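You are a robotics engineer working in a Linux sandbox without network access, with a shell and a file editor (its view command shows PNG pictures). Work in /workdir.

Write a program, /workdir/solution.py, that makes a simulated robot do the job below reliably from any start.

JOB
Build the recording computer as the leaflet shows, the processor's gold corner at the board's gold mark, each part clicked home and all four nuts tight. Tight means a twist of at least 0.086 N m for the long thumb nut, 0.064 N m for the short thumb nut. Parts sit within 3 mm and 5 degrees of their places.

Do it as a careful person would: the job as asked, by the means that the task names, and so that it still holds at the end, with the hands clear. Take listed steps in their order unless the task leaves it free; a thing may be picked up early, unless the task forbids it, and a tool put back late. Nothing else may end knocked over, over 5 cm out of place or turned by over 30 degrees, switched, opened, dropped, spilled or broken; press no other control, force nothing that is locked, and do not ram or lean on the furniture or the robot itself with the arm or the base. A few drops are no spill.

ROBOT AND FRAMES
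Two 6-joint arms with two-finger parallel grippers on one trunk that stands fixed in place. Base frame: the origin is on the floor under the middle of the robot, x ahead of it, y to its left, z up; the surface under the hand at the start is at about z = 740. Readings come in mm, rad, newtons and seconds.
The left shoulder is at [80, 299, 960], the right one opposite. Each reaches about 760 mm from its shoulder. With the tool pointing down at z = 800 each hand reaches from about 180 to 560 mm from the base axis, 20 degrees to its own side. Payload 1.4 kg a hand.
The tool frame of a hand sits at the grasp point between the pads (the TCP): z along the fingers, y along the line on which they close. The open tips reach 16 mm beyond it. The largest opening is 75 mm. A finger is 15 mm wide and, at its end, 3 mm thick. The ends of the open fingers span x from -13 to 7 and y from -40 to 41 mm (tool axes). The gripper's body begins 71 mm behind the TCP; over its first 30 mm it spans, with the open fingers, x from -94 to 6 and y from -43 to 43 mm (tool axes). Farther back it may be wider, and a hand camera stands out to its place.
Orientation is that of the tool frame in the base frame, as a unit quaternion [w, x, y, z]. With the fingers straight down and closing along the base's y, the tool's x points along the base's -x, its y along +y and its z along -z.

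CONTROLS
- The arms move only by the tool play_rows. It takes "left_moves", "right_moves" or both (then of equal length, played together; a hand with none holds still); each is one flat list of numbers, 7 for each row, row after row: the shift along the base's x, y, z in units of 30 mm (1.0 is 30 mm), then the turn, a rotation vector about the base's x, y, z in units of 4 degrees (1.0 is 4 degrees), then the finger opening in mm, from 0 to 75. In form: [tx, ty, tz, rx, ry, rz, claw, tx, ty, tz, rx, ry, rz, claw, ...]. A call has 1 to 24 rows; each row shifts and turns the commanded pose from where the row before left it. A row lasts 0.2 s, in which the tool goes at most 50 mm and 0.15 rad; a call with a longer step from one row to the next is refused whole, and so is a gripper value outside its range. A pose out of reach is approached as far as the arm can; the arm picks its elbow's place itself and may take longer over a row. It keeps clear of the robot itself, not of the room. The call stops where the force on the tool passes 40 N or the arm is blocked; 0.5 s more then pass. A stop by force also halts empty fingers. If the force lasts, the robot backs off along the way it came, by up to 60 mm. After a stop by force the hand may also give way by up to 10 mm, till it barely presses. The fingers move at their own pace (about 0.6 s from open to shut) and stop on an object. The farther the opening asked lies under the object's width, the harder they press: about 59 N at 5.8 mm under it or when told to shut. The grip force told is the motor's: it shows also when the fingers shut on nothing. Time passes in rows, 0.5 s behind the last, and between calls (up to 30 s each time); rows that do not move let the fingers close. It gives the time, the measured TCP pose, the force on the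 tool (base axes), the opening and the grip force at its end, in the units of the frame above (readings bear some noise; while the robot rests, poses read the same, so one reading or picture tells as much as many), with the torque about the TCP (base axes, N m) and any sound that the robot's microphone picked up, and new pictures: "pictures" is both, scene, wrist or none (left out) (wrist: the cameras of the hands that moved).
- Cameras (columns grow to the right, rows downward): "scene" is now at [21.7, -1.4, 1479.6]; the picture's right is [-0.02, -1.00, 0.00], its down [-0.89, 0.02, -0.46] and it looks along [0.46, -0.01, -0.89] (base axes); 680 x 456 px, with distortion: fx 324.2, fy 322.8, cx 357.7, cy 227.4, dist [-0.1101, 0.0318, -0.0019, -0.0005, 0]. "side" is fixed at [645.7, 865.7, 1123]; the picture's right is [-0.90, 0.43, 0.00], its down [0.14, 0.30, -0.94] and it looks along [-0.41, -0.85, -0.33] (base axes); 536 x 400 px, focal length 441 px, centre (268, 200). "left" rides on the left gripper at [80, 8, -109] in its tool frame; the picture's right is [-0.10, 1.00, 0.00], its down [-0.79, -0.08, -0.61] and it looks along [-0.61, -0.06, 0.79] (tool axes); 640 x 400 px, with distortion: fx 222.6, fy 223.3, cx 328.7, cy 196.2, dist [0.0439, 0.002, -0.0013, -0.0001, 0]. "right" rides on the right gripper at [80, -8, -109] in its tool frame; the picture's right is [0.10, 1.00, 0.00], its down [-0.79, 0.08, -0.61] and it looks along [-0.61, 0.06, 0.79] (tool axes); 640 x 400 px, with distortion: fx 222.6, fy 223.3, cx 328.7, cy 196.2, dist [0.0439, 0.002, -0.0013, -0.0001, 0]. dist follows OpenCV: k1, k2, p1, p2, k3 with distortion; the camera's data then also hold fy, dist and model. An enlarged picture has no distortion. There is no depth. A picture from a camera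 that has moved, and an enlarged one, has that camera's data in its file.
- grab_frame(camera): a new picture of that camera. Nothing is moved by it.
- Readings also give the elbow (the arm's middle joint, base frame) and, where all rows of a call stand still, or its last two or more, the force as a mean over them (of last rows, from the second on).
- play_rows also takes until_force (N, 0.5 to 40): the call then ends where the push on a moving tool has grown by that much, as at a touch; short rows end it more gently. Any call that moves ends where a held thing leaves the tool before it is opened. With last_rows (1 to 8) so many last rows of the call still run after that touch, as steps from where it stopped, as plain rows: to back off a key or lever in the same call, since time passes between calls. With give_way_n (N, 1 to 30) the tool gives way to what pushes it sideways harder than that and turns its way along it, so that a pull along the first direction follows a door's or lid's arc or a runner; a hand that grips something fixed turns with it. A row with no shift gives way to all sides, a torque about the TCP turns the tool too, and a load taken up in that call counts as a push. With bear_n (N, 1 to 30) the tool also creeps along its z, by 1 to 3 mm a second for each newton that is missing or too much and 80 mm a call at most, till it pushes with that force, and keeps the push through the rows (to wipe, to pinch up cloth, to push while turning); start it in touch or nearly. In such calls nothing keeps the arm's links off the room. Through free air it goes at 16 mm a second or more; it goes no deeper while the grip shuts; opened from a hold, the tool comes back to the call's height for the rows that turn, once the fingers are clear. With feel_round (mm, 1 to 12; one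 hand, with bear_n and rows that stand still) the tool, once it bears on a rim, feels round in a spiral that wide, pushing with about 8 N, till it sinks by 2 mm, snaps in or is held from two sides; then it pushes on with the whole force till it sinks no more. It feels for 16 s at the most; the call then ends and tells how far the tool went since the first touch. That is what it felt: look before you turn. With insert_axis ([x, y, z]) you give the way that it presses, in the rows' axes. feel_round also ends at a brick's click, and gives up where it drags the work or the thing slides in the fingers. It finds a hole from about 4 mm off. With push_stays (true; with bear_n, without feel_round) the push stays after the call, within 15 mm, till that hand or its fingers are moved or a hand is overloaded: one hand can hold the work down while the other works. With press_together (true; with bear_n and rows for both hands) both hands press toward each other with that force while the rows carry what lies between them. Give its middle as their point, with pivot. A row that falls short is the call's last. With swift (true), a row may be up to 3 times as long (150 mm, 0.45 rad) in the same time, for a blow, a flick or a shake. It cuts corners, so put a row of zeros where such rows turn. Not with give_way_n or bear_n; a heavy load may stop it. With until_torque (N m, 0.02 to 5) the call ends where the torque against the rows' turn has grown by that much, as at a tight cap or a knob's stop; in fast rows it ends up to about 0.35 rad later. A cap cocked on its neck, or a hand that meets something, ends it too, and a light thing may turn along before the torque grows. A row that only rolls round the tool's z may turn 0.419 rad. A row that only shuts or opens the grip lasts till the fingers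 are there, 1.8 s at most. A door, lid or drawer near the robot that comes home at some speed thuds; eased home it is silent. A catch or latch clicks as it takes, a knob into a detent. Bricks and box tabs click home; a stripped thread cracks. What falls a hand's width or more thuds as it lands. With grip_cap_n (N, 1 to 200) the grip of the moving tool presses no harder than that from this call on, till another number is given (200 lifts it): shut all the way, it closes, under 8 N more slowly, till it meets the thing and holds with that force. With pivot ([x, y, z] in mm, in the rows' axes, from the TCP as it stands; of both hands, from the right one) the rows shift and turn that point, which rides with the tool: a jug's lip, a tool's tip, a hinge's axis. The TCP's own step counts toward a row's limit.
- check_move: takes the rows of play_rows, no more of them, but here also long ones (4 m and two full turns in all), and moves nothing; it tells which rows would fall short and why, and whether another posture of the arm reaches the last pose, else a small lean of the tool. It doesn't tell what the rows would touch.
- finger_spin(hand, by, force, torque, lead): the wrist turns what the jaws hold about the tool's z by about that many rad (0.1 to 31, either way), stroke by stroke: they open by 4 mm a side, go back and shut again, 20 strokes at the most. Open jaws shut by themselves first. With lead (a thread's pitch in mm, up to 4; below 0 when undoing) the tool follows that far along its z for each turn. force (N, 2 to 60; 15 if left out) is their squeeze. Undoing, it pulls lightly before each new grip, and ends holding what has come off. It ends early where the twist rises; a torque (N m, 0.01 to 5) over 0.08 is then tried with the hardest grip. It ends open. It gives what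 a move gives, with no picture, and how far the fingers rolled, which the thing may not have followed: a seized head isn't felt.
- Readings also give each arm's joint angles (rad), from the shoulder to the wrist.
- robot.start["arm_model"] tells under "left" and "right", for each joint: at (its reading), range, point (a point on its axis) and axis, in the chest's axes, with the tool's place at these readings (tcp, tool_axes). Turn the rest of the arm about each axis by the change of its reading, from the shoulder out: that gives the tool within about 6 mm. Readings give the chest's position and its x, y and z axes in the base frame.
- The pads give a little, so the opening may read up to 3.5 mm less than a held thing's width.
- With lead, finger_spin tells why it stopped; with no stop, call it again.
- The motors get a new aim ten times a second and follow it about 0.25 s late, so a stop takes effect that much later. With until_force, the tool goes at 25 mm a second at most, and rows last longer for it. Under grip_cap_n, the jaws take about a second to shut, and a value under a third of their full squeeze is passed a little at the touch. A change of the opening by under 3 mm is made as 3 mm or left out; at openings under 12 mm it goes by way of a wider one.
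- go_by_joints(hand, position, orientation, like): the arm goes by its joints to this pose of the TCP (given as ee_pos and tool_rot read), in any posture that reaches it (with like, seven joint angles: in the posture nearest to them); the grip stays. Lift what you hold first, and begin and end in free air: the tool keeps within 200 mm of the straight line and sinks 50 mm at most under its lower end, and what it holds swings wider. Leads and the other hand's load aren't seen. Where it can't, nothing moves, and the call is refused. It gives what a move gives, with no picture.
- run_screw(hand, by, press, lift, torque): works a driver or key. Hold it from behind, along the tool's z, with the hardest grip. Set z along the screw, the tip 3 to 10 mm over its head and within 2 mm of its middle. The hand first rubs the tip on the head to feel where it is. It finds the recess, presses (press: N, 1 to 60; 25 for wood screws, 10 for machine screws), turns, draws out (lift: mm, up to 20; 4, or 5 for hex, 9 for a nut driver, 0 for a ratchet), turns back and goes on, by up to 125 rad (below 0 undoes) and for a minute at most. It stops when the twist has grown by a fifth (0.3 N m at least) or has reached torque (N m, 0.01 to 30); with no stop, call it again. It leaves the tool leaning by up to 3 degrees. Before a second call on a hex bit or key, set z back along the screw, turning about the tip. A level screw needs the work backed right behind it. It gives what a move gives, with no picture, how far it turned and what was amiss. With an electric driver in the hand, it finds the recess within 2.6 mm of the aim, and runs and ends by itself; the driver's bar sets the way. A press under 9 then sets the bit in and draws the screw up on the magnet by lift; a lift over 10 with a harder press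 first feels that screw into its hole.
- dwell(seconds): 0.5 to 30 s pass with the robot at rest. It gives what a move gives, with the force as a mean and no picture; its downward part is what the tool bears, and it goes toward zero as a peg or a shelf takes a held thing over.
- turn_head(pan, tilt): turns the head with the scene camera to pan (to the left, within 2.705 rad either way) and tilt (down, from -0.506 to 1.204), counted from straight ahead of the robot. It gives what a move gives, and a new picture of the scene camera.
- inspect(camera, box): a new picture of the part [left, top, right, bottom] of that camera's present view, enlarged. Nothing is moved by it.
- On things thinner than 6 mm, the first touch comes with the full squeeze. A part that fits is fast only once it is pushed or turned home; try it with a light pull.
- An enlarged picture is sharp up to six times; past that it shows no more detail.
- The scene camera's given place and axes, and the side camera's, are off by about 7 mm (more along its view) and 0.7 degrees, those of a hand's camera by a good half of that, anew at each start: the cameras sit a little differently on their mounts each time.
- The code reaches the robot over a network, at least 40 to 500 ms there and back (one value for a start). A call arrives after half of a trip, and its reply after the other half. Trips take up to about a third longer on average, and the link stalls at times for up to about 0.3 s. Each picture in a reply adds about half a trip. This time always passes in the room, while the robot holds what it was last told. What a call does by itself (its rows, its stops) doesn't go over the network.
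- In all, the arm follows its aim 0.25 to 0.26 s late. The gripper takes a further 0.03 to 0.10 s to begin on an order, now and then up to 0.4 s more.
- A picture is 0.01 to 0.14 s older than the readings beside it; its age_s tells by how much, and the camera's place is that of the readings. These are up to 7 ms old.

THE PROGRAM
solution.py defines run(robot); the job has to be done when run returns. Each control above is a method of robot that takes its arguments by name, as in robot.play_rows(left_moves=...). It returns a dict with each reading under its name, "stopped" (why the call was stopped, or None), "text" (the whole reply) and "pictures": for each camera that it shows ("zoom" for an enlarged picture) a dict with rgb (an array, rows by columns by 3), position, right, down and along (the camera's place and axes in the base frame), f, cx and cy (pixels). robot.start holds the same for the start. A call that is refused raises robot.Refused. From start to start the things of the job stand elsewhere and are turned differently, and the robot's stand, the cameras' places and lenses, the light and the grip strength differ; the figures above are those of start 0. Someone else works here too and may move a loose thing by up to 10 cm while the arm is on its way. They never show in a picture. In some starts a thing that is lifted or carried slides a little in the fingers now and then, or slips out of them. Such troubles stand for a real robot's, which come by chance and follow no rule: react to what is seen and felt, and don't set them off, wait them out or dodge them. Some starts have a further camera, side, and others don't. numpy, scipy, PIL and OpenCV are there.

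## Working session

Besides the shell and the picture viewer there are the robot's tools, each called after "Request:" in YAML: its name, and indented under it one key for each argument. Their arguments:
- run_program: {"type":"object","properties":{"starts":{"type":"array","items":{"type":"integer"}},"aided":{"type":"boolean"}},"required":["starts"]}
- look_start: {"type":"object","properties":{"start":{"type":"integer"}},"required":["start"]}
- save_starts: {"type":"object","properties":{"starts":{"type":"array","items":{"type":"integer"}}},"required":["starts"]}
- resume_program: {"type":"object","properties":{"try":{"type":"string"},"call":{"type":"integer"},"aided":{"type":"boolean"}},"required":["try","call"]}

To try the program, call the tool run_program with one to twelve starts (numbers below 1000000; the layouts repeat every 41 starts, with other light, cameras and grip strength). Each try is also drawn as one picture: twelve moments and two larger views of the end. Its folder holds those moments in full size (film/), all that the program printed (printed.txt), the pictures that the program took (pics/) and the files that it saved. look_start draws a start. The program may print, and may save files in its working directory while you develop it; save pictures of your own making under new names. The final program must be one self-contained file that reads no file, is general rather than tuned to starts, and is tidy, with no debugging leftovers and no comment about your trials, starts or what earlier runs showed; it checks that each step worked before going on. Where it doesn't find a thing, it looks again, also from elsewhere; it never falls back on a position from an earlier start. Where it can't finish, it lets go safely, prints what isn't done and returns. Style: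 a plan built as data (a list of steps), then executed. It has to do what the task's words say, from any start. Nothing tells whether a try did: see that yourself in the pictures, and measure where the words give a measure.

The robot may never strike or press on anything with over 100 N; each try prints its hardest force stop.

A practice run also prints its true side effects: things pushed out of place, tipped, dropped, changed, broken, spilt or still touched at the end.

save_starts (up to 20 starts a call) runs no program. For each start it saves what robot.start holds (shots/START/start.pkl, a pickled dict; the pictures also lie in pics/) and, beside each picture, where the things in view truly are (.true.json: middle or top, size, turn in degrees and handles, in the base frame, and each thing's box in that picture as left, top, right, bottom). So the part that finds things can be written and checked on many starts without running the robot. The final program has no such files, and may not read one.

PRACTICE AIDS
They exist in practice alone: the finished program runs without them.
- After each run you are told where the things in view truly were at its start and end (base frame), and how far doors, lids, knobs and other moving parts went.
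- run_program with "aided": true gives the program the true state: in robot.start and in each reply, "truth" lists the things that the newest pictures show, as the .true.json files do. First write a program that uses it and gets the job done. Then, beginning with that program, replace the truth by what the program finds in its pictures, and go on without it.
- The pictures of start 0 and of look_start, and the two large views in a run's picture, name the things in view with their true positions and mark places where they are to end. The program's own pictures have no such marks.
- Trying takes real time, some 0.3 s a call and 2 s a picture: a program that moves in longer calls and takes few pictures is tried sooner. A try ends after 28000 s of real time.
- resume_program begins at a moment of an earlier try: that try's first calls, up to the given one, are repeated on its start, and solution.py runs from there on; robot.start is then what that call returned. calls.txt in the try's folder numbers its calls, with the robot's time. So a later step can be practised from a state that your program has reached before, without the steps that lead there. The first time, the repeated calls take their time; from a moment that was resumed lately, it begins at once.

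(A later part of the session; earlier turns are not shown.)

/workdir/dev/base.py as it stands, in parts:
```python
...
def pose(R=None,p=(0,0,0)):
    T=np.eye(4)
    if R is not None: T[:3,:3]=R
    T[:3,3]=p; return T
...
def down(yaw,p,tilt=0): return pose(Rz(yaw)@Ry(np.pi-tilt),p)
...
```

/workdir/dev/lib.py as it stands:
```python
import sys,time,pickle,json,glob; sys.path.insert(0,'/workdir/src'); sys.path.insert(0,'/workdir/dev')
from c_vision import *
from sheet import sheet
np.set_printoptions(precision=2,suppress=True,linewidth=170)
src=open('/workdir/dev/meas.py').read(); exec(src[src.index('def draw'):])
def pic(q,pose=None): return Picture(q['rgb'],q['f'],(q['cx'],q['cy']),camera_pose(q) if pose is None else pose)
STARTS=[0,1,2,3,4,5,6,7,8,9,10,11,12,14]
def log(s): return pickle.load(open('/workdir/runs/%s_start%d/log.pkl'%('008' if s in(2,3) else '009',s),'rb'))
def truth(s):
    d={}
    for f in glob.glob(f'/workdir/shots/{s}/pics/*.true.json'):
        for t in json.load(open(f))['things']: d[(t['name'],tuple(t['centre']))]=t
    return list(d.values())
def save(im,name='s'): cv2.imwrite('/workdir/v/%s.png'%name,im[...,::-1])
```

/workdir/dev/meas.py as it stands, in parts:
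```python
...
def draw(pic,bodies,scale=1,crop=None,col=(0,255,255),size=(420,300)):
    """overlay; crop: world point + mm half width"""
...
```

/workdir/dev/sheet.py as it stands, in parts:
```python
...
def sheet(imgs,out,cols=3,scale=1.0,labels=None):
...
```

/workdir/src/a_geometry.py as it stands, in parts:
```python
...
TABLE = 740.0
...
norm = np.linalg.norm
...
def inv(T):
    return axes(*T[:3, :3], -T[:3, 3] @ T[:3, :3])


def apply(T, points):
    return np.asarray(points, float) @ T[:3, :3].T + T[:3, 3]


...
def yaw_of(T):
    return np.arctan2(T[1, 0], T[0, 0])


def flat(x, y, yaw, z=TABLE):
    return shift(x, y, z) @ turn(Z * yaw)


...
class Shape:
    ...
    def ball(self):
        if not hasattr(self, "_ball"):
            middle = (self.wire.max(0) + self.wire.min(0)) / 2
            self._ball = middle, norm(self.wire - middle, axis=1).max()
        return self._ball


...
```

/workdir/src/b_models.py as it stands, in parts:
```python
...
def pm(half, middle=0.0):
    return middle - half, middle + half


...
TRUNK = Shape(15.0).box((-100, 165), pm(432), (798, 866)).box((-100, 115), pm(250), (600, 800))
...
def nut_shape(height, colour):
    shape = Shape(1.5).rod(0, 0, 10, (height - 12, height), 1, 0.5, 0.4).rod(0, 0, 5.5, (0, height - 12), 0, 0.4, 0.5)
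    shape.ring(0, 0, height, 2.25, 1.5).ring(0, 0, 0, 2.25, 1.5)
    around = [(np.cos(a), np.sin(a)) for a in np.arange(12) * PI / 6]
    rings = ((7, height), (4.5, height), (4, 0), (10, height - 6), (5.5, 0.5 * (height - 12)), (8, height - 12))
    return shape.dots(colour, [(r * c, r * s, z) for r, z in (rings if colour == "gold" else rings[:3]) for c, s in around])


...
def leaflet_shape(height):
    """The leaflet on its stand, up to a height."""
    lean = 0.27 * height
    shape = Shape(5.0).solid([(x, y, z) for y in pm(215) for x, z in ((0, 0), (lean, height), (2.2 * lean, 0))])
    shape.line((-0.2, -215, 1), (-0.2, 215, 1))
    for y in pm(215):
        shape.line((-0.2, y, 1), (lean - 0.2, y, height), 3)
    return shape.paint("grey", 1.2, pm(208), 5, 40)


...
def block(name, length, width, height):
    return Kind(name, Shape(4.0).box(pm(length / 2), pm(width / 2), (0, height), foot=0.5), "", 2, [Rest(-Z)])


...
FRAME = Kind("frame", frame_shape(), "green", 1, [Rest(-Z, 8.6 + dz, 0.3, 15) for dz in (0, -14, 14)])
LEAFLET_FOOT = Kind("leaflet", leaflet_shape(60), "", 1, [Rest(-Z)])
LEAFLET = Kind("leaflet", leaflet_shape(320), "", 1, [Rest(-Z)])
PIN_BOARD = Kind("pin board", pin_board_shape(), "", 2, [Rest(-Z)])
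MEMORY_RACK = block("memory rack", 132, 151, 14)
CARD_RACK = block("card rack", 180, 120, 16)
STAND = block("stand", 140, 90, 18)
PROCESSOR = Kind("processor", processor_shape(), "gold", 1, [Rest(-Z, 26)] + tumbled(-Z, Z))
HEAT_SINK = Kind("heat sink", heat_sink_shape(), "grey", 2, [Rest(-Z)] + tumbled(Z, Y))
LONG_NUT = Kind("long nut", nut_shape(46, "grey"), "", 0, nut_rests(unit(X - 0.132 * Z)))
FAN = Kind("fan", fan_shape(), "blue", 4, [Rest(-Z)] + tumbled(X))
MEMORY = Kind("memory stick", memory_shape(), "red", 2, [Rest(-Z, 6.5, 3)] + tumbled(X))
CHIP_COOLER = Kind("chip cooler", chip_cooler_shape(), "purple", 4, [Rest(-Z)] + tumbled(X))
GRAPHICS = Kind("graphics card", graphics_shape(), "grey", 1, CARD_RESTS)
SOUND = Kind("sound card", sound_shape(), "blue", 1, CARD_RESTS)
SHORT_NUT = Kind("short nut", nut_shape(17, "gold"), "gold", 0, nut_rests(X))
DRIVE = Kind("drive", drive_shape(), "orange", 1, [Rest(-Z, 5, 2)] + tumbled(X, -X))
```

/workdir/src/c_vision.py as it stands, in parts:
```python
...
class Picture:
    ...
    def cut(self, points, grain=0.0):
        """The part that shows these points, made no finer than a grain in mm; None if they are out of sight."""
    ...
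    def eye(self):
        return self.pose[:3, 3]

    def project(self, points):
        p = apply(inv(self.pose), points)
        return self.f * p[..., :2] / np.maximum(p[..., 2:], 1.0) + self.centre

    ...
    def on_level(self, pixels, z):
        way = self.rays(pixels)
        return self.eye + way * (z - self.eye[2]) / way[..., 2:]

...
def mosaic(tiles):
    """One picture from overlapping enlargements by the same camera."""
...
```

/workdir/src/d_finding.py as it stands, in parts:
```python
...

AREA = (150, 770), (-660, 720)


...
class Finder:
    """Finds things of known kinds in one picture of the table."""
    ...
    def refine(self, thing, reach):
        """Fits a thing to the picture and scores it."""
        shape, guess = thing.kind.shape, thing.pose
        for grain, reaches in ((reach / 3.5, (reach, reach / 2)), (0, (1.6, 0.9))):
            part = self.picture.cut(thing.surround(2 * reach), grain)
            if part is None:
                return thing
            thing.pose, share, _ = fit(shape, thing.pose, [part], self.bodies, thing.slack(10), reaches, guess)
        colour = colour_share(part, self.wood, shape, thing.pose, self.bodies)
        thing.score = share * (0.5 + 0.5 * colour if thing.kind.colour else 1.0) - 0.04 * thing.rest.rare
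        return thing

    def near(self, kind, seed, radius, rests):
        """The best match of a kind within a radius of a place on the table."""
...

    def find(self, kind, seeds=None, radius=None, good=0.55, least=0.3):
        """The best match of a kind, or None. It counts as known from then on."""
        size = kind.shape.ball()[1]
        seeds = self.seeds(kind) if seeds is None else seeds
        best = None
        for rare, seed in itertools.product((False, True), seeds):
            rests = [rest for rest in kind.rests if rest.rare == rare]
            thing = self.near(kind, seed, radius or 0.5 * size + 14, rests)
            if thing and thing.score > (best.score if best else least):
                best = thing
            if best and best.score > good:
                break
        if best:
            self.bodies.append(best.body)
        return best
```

View /workdir/v/s.png

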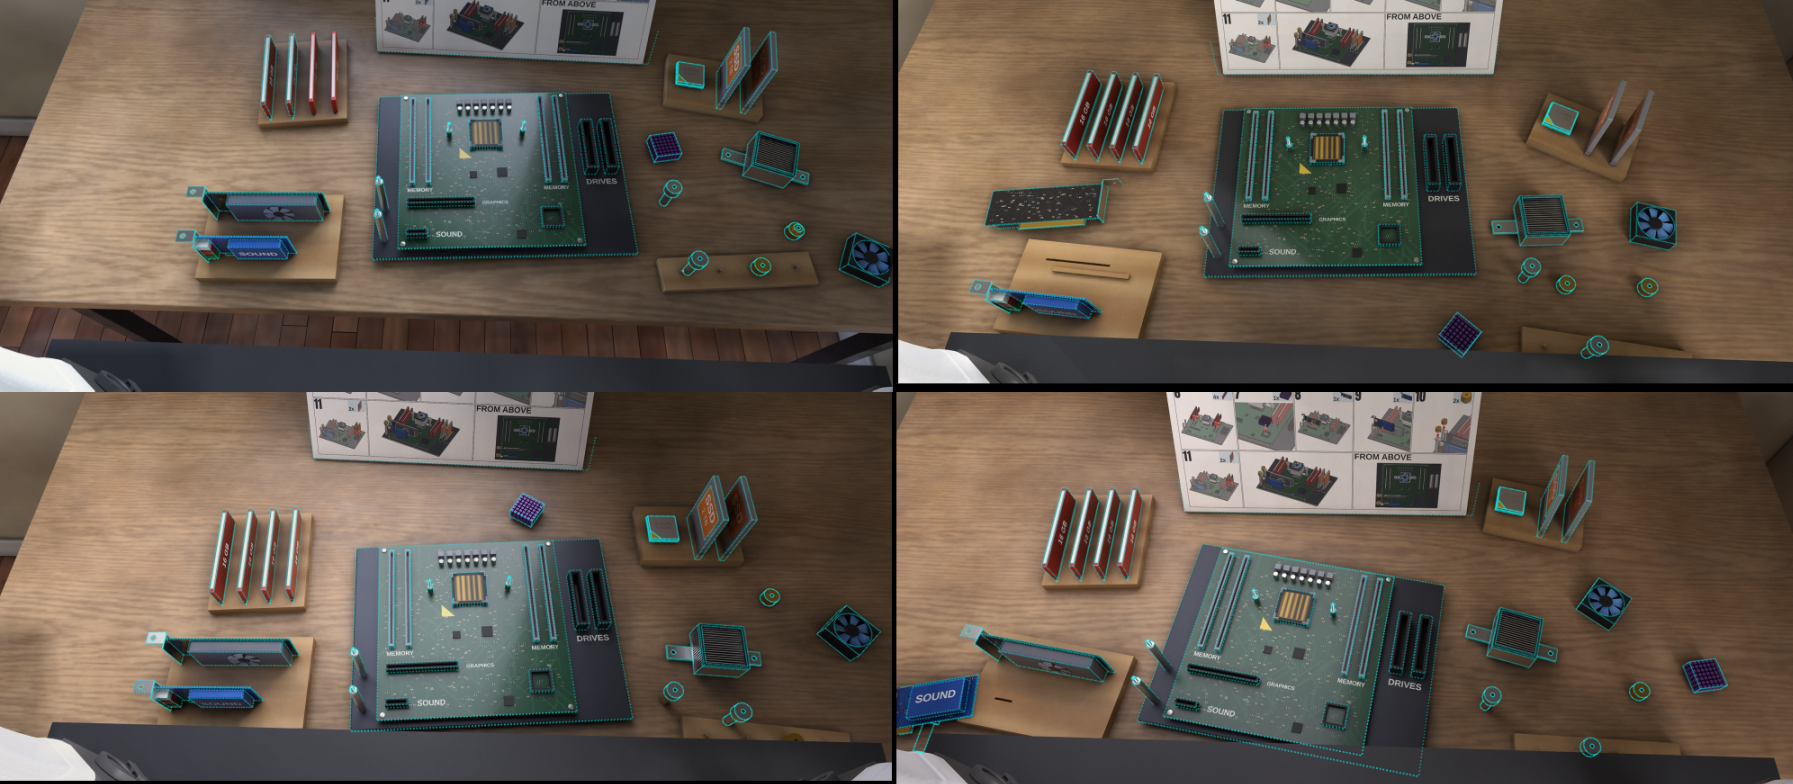

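```bash
cd /workdir; python3 - <<'E'
s=open('src/b_models.py').read()
s=s.replace("pm(215)","pm(210)").replace("(-0.2, -215, 1), (-0.2, 215, 1)","(-0.2, -210, 1), (-0.2, 210, 1)").replace("pm(208), 5","pm(204), 5")
s=s.replace('''for r, z in (rings if colour == "gold" else rings[:3]) for c, s in around]''','''for r, z in rings for c, s in around]''')
s=s.replace('CARD_RACK = block("card rack", 180, 120, 16)','CARD_RACK = block("card rack", 180, 122, 16)')
open('src/b_models.py','w').write(s)
s=open('src/d_finding.py').read()
s=s.replace("thing.score = share * (0.5 + 0.5 * colour if thing.kind.colour else 1.0) - 0.04 * thing.rest.rare","""telling = thing.kind.colour or (thing.kind is LONG_NUT and abs(thing.rest.down[2]) < 0.9)
        thing.score = share * (0.5 + 0.5 * colour if telling else 1.0) - 0.04 * thing.rest.rare""")
old=s[s.index("    def find("):]
s=s.replace(old,'''    def find(self, kind, hints=(), radius=None, least=0.46):
        """The best match of a kind, or None; it looks at the hinted places first. It counts as known from then on."""
        seeds = list(hints) + ([] if radius else self.seeds(kind))
        best = None
        for rare, seed in itertools.product((False, True), seeds):
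            rests = [rest for rest in kind.rests if rest.rare == rare]
            thing = self.near(kind, seed, radius or 0.5 * kind.shape.ball()[1] + 14, rests)
            if thing and thing.score > (best.score if best else least):
                best = thing
            if best and best.score > 0.58:
                break
        if best:
            self.bodies.append(best.body)
        return best

    def behind(self, point):
        """The place on the table that the camera sees behind a point."""
        return self.view.on_level(self.view.project(point), TABLE)

    def parts(self, wanted):
        """Looks for one part of each kind listed; those that stand in a row give one another away."""
        found = []
        for kind in sorted(wanted, key=SEARCH_ORDER.index):
            hints = [apply(thing.pose, place) for thing in found for place in NEIGHBOURS.get((thing.kind, kind), ())]
            hints = [self.behind(point) for point in hints if all(norm(point - t.middle) > 15 for t in found)]
            thing = self.find(kind, hints)
            found += [thing] if thing else []
        return found

    def furniture(self, frame, parts):
        """The racks and the pin board."""
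        found = []
        x, y, _ = frame.middle
        for kind, owner, offset, otherwise in ((MEMORY_RACK, MEMORY, (0, 0, 0), (x + 100, y + 300)),
                                               (STAND, DRIVE, (-35, 0, 0), (x + 120, y - 350)),
                                               (CARD_RACK, GRAPHICS, (102, -30, 0), (x - 100, y + 330)),
                                               (PIN_BOARD, None, None, (x - 130, y - 330))):
            places = [apply(t.pose, offset) for t in parts if t.kind is owner and t.rest is owner.rests[0]]
            seed = np.r_[np.mean(places, 0)[:2] if places else otherwise, TABLE]
            thing = self.find(kind, [seed], 30 if places else 190, 0.25)
            found += [thing] if thing else []
        return found
''')
s=s.replace("AREA = (150, 770), (-660, 720)\n","""AREA = (130, 780), (-660, 720)
SEARCH_ORDER = [SOUND, MEMORY, CHIP_COOLER, FAN, GRAPHICS, HEAT_SINK, PROCESSOR, DRIVE, SHORT_NUT, LONG_NUT]
NEIGHBOURS = {(MEMORY, MEMORY): [(-32, 0, 20), (32, 0, 20)], (DRIVE, DRIVE): [(35, 0, 50), (-35, 0, 50)],
              (PROCESSOR, DRIVE): [(52, 0, 29), (87, 0, 29)]}
""")
open('src/d_finding.py','w').write(s)
E
cat > dev/t_find.py <<'E'
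from lib import *
from d_finding import *
cv2.setNumThreads(1)
NAMES={'frame':'open computer frame','fan':'cooling fan','long nut':'long thumb nut','short nut':'short thumb nut'}
ims=[]
for s in eval(sys.argv[1]):
    M=mosaic([pic(q) for q in log(s) if q['tag']=='tile']); tr=truth(s); t0=time.time()
    f=Finder(M,[(TRUNK,np.eye(4))]); fr=f.find(FRAME); B=flat(*fr.pose[:2,3],yaw_of(fr.pose)); M.pose=B@inv(fr.pose)@M.pose; fr.pose=B
    t=[x for x in tr if 'frame' in x['name']][0]; off=np.r_[np.array(t['centre'][:2])-apply(B,[18,0,0])[:2],0]
    f=Finder(M,[(TRUNK,np.eye(4)),fr.body]); lf=f.find(LEAFLET_FOOT,[np.array([B[0,3]+280,0,TABLE])],220,0.3); lf.kind=LEAFLET; f.bodies.append(lf.body)
    P=f.parts([SOUND]+[MEMORY]*4+[CHIP_COOLER,FAN,GRAPHICS,HEAT_SINK,DRIVE,DRIVE,SHORT_NUT,SHORT_NUT,PROCESSOR,LONG_NUT,LONG_NUT]); th=[fr,lf]+P+f.furniture(fr,P); out=[]
    for x in th:
        k=x.kind; c=[t for t in tr if t['name']==NAMES.get(k.name,k.name)]; e=''
        if c:
            t=min(c,key=lambda t:norm(x.middle+off-t['centre'])); d=norm(x.middle+off-t['centre']); tilt=np.degrees(np.arccos(np.clip(x.pose[2,2],-1,1)))
            if (d>15 and not(k is DRIVE and 30<d<42)) or abs(tilt-t['tilt'])>5: e=' ERR(%.0f,%.0f/%d)'%(d,tilt,t['tilt'])
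        if e or x.score<0.6: out.append('%s %.2f%s'%(k.name,x.score,e))
    print(s,len(P),len(th),'%.0fs'%(time.time()-t0),', '.join(out),flush=True)
    pickle.dump([(x.kind.name,x.pose,x.kind.rests.index(x.rest) if x.rest in x.kind.rests else 0) for x in th],open('found%d.pkl'%s,'wb'))
    c=M.cut(np.array([[160,-520,740],[160,560,740],[760,620,740],[760,-550,740]]),1.3); ims.append(draw(c,[x.body for x in th]))
sheet(ims[:4],'/workdir/v/%s.png'%sys.argv[2],2,0.9)
E
cd dev; export OPENBLAS_NUM_THREADS=1; time (python3 t_find.py "[3,6,10,14,0,9,1]" s & python3 t_find.py "[2,4,5,7,8,11,12]" t; wait)
```

```text
2 16 22 19s memory rack 0.45, stand 0.47, pin board 0.28
3 15 20 21s memory rack 0.43
4 16 22 18s 
6 15 21 24s memory rack 0.26, stand 0.28
5 16 21 17s memory rack 0.30
10 16 21 18s sound card 0.59, memory rack 0.41, pin board 0.36
7 16 22 20s memory rack 0.34
8 16 22 17s stand 0.41
14 16 22 36s sound card 0.56, memory rack 0.58
11 15 20 22s memory rack 0.51, card rack 0.38, pin board 0.38
0 16 22 19s memory rack 0.46
12 15 19 22s stand 0.54
9 16 22 22s memory rack 0.33, stand 0.29, pin board 0.45
1 16 22 22s heat sink 0.54, memory rack 0.45
real	2m46.481s
user	5m1.560s
sys	0m0.584s
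```

View /workdir/v/s.png

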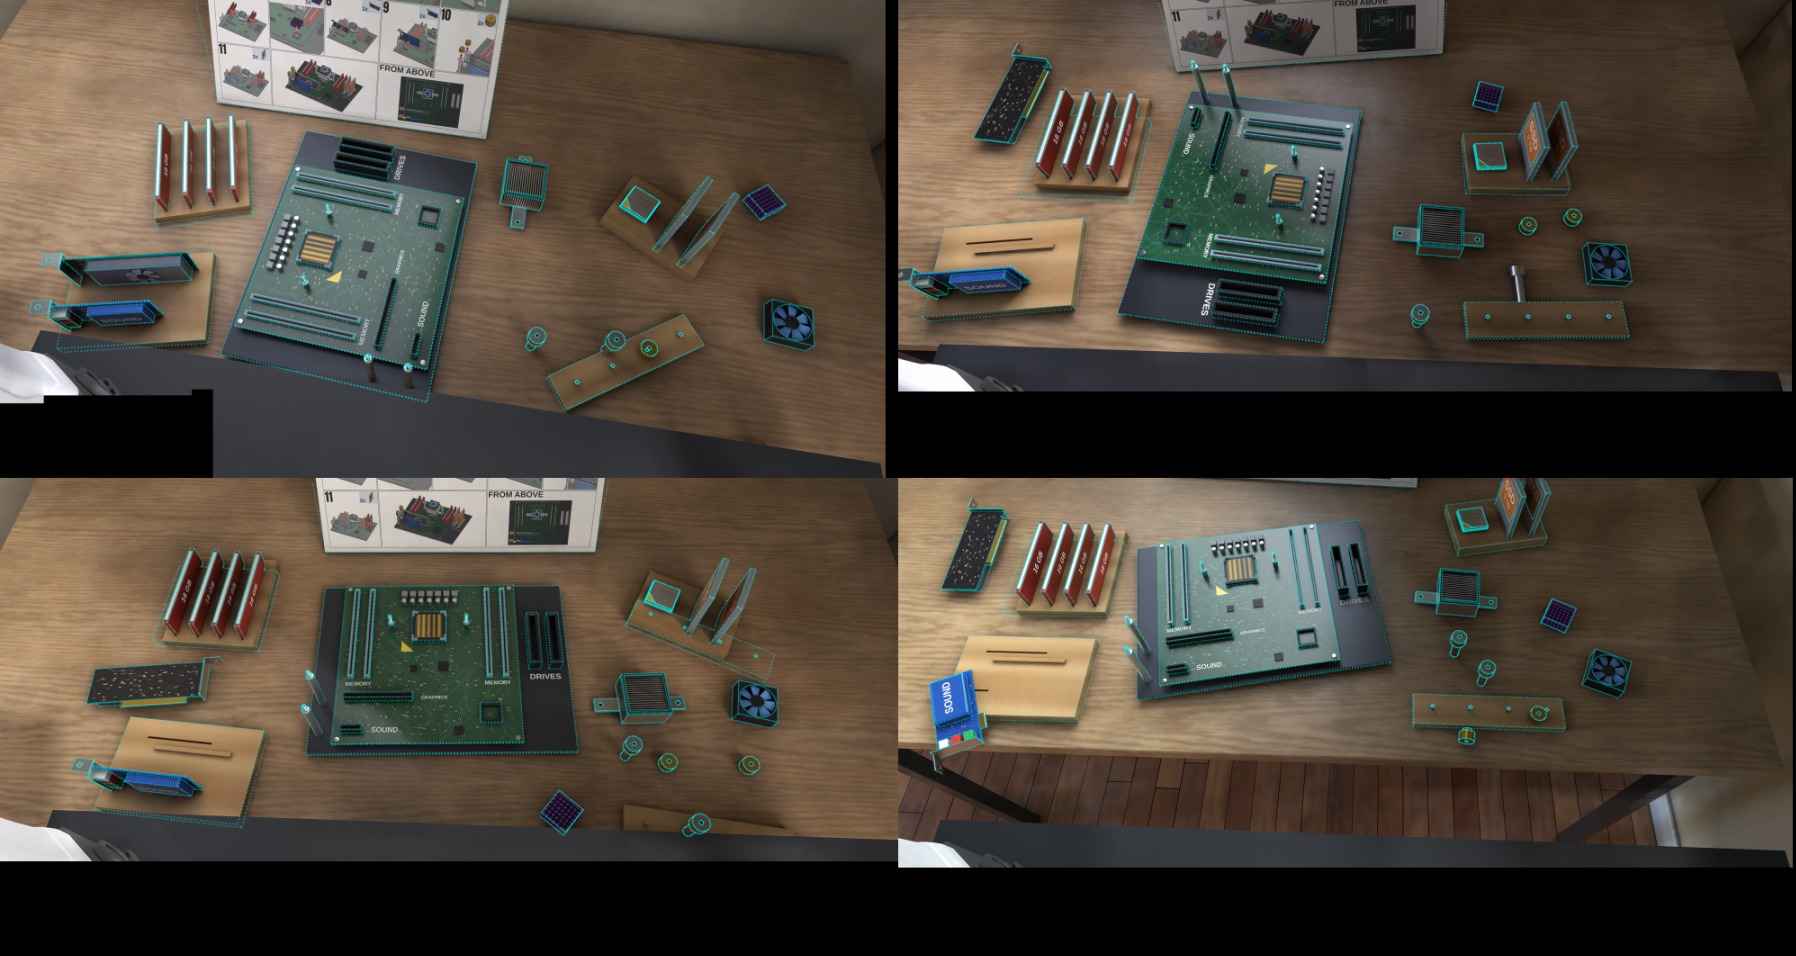

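```bash
cd /workdir; ls; wc -l src/*.py dev/*.py
```

```text
dev
pics
runs
shots
solution.py
src
start0
v
  232 src/a_geometry.py
  230 src/b_models.py
  410 src/c_vision.py
  138 src/d_finding.py
   17 dev/ba.py
   42 dev/ba1.py
   75 dev/base.py
   14 dev/lib.py
   35 dev/m_arm.py
   18 dev/m_board.py
   34 dev/m_board2.py
   45 dev/m_finger.py
   12 dev/m_grip.py
   33 dev/m_parts.py
   29 dev/m_world.py
   55 dev/meas.py
   55 dev/meas_old.py
   16 dev/sheet.py
   10 dev/t1.py
   21 dev/t_find.py
   15 dev/t_loc.py
 1536 total
```

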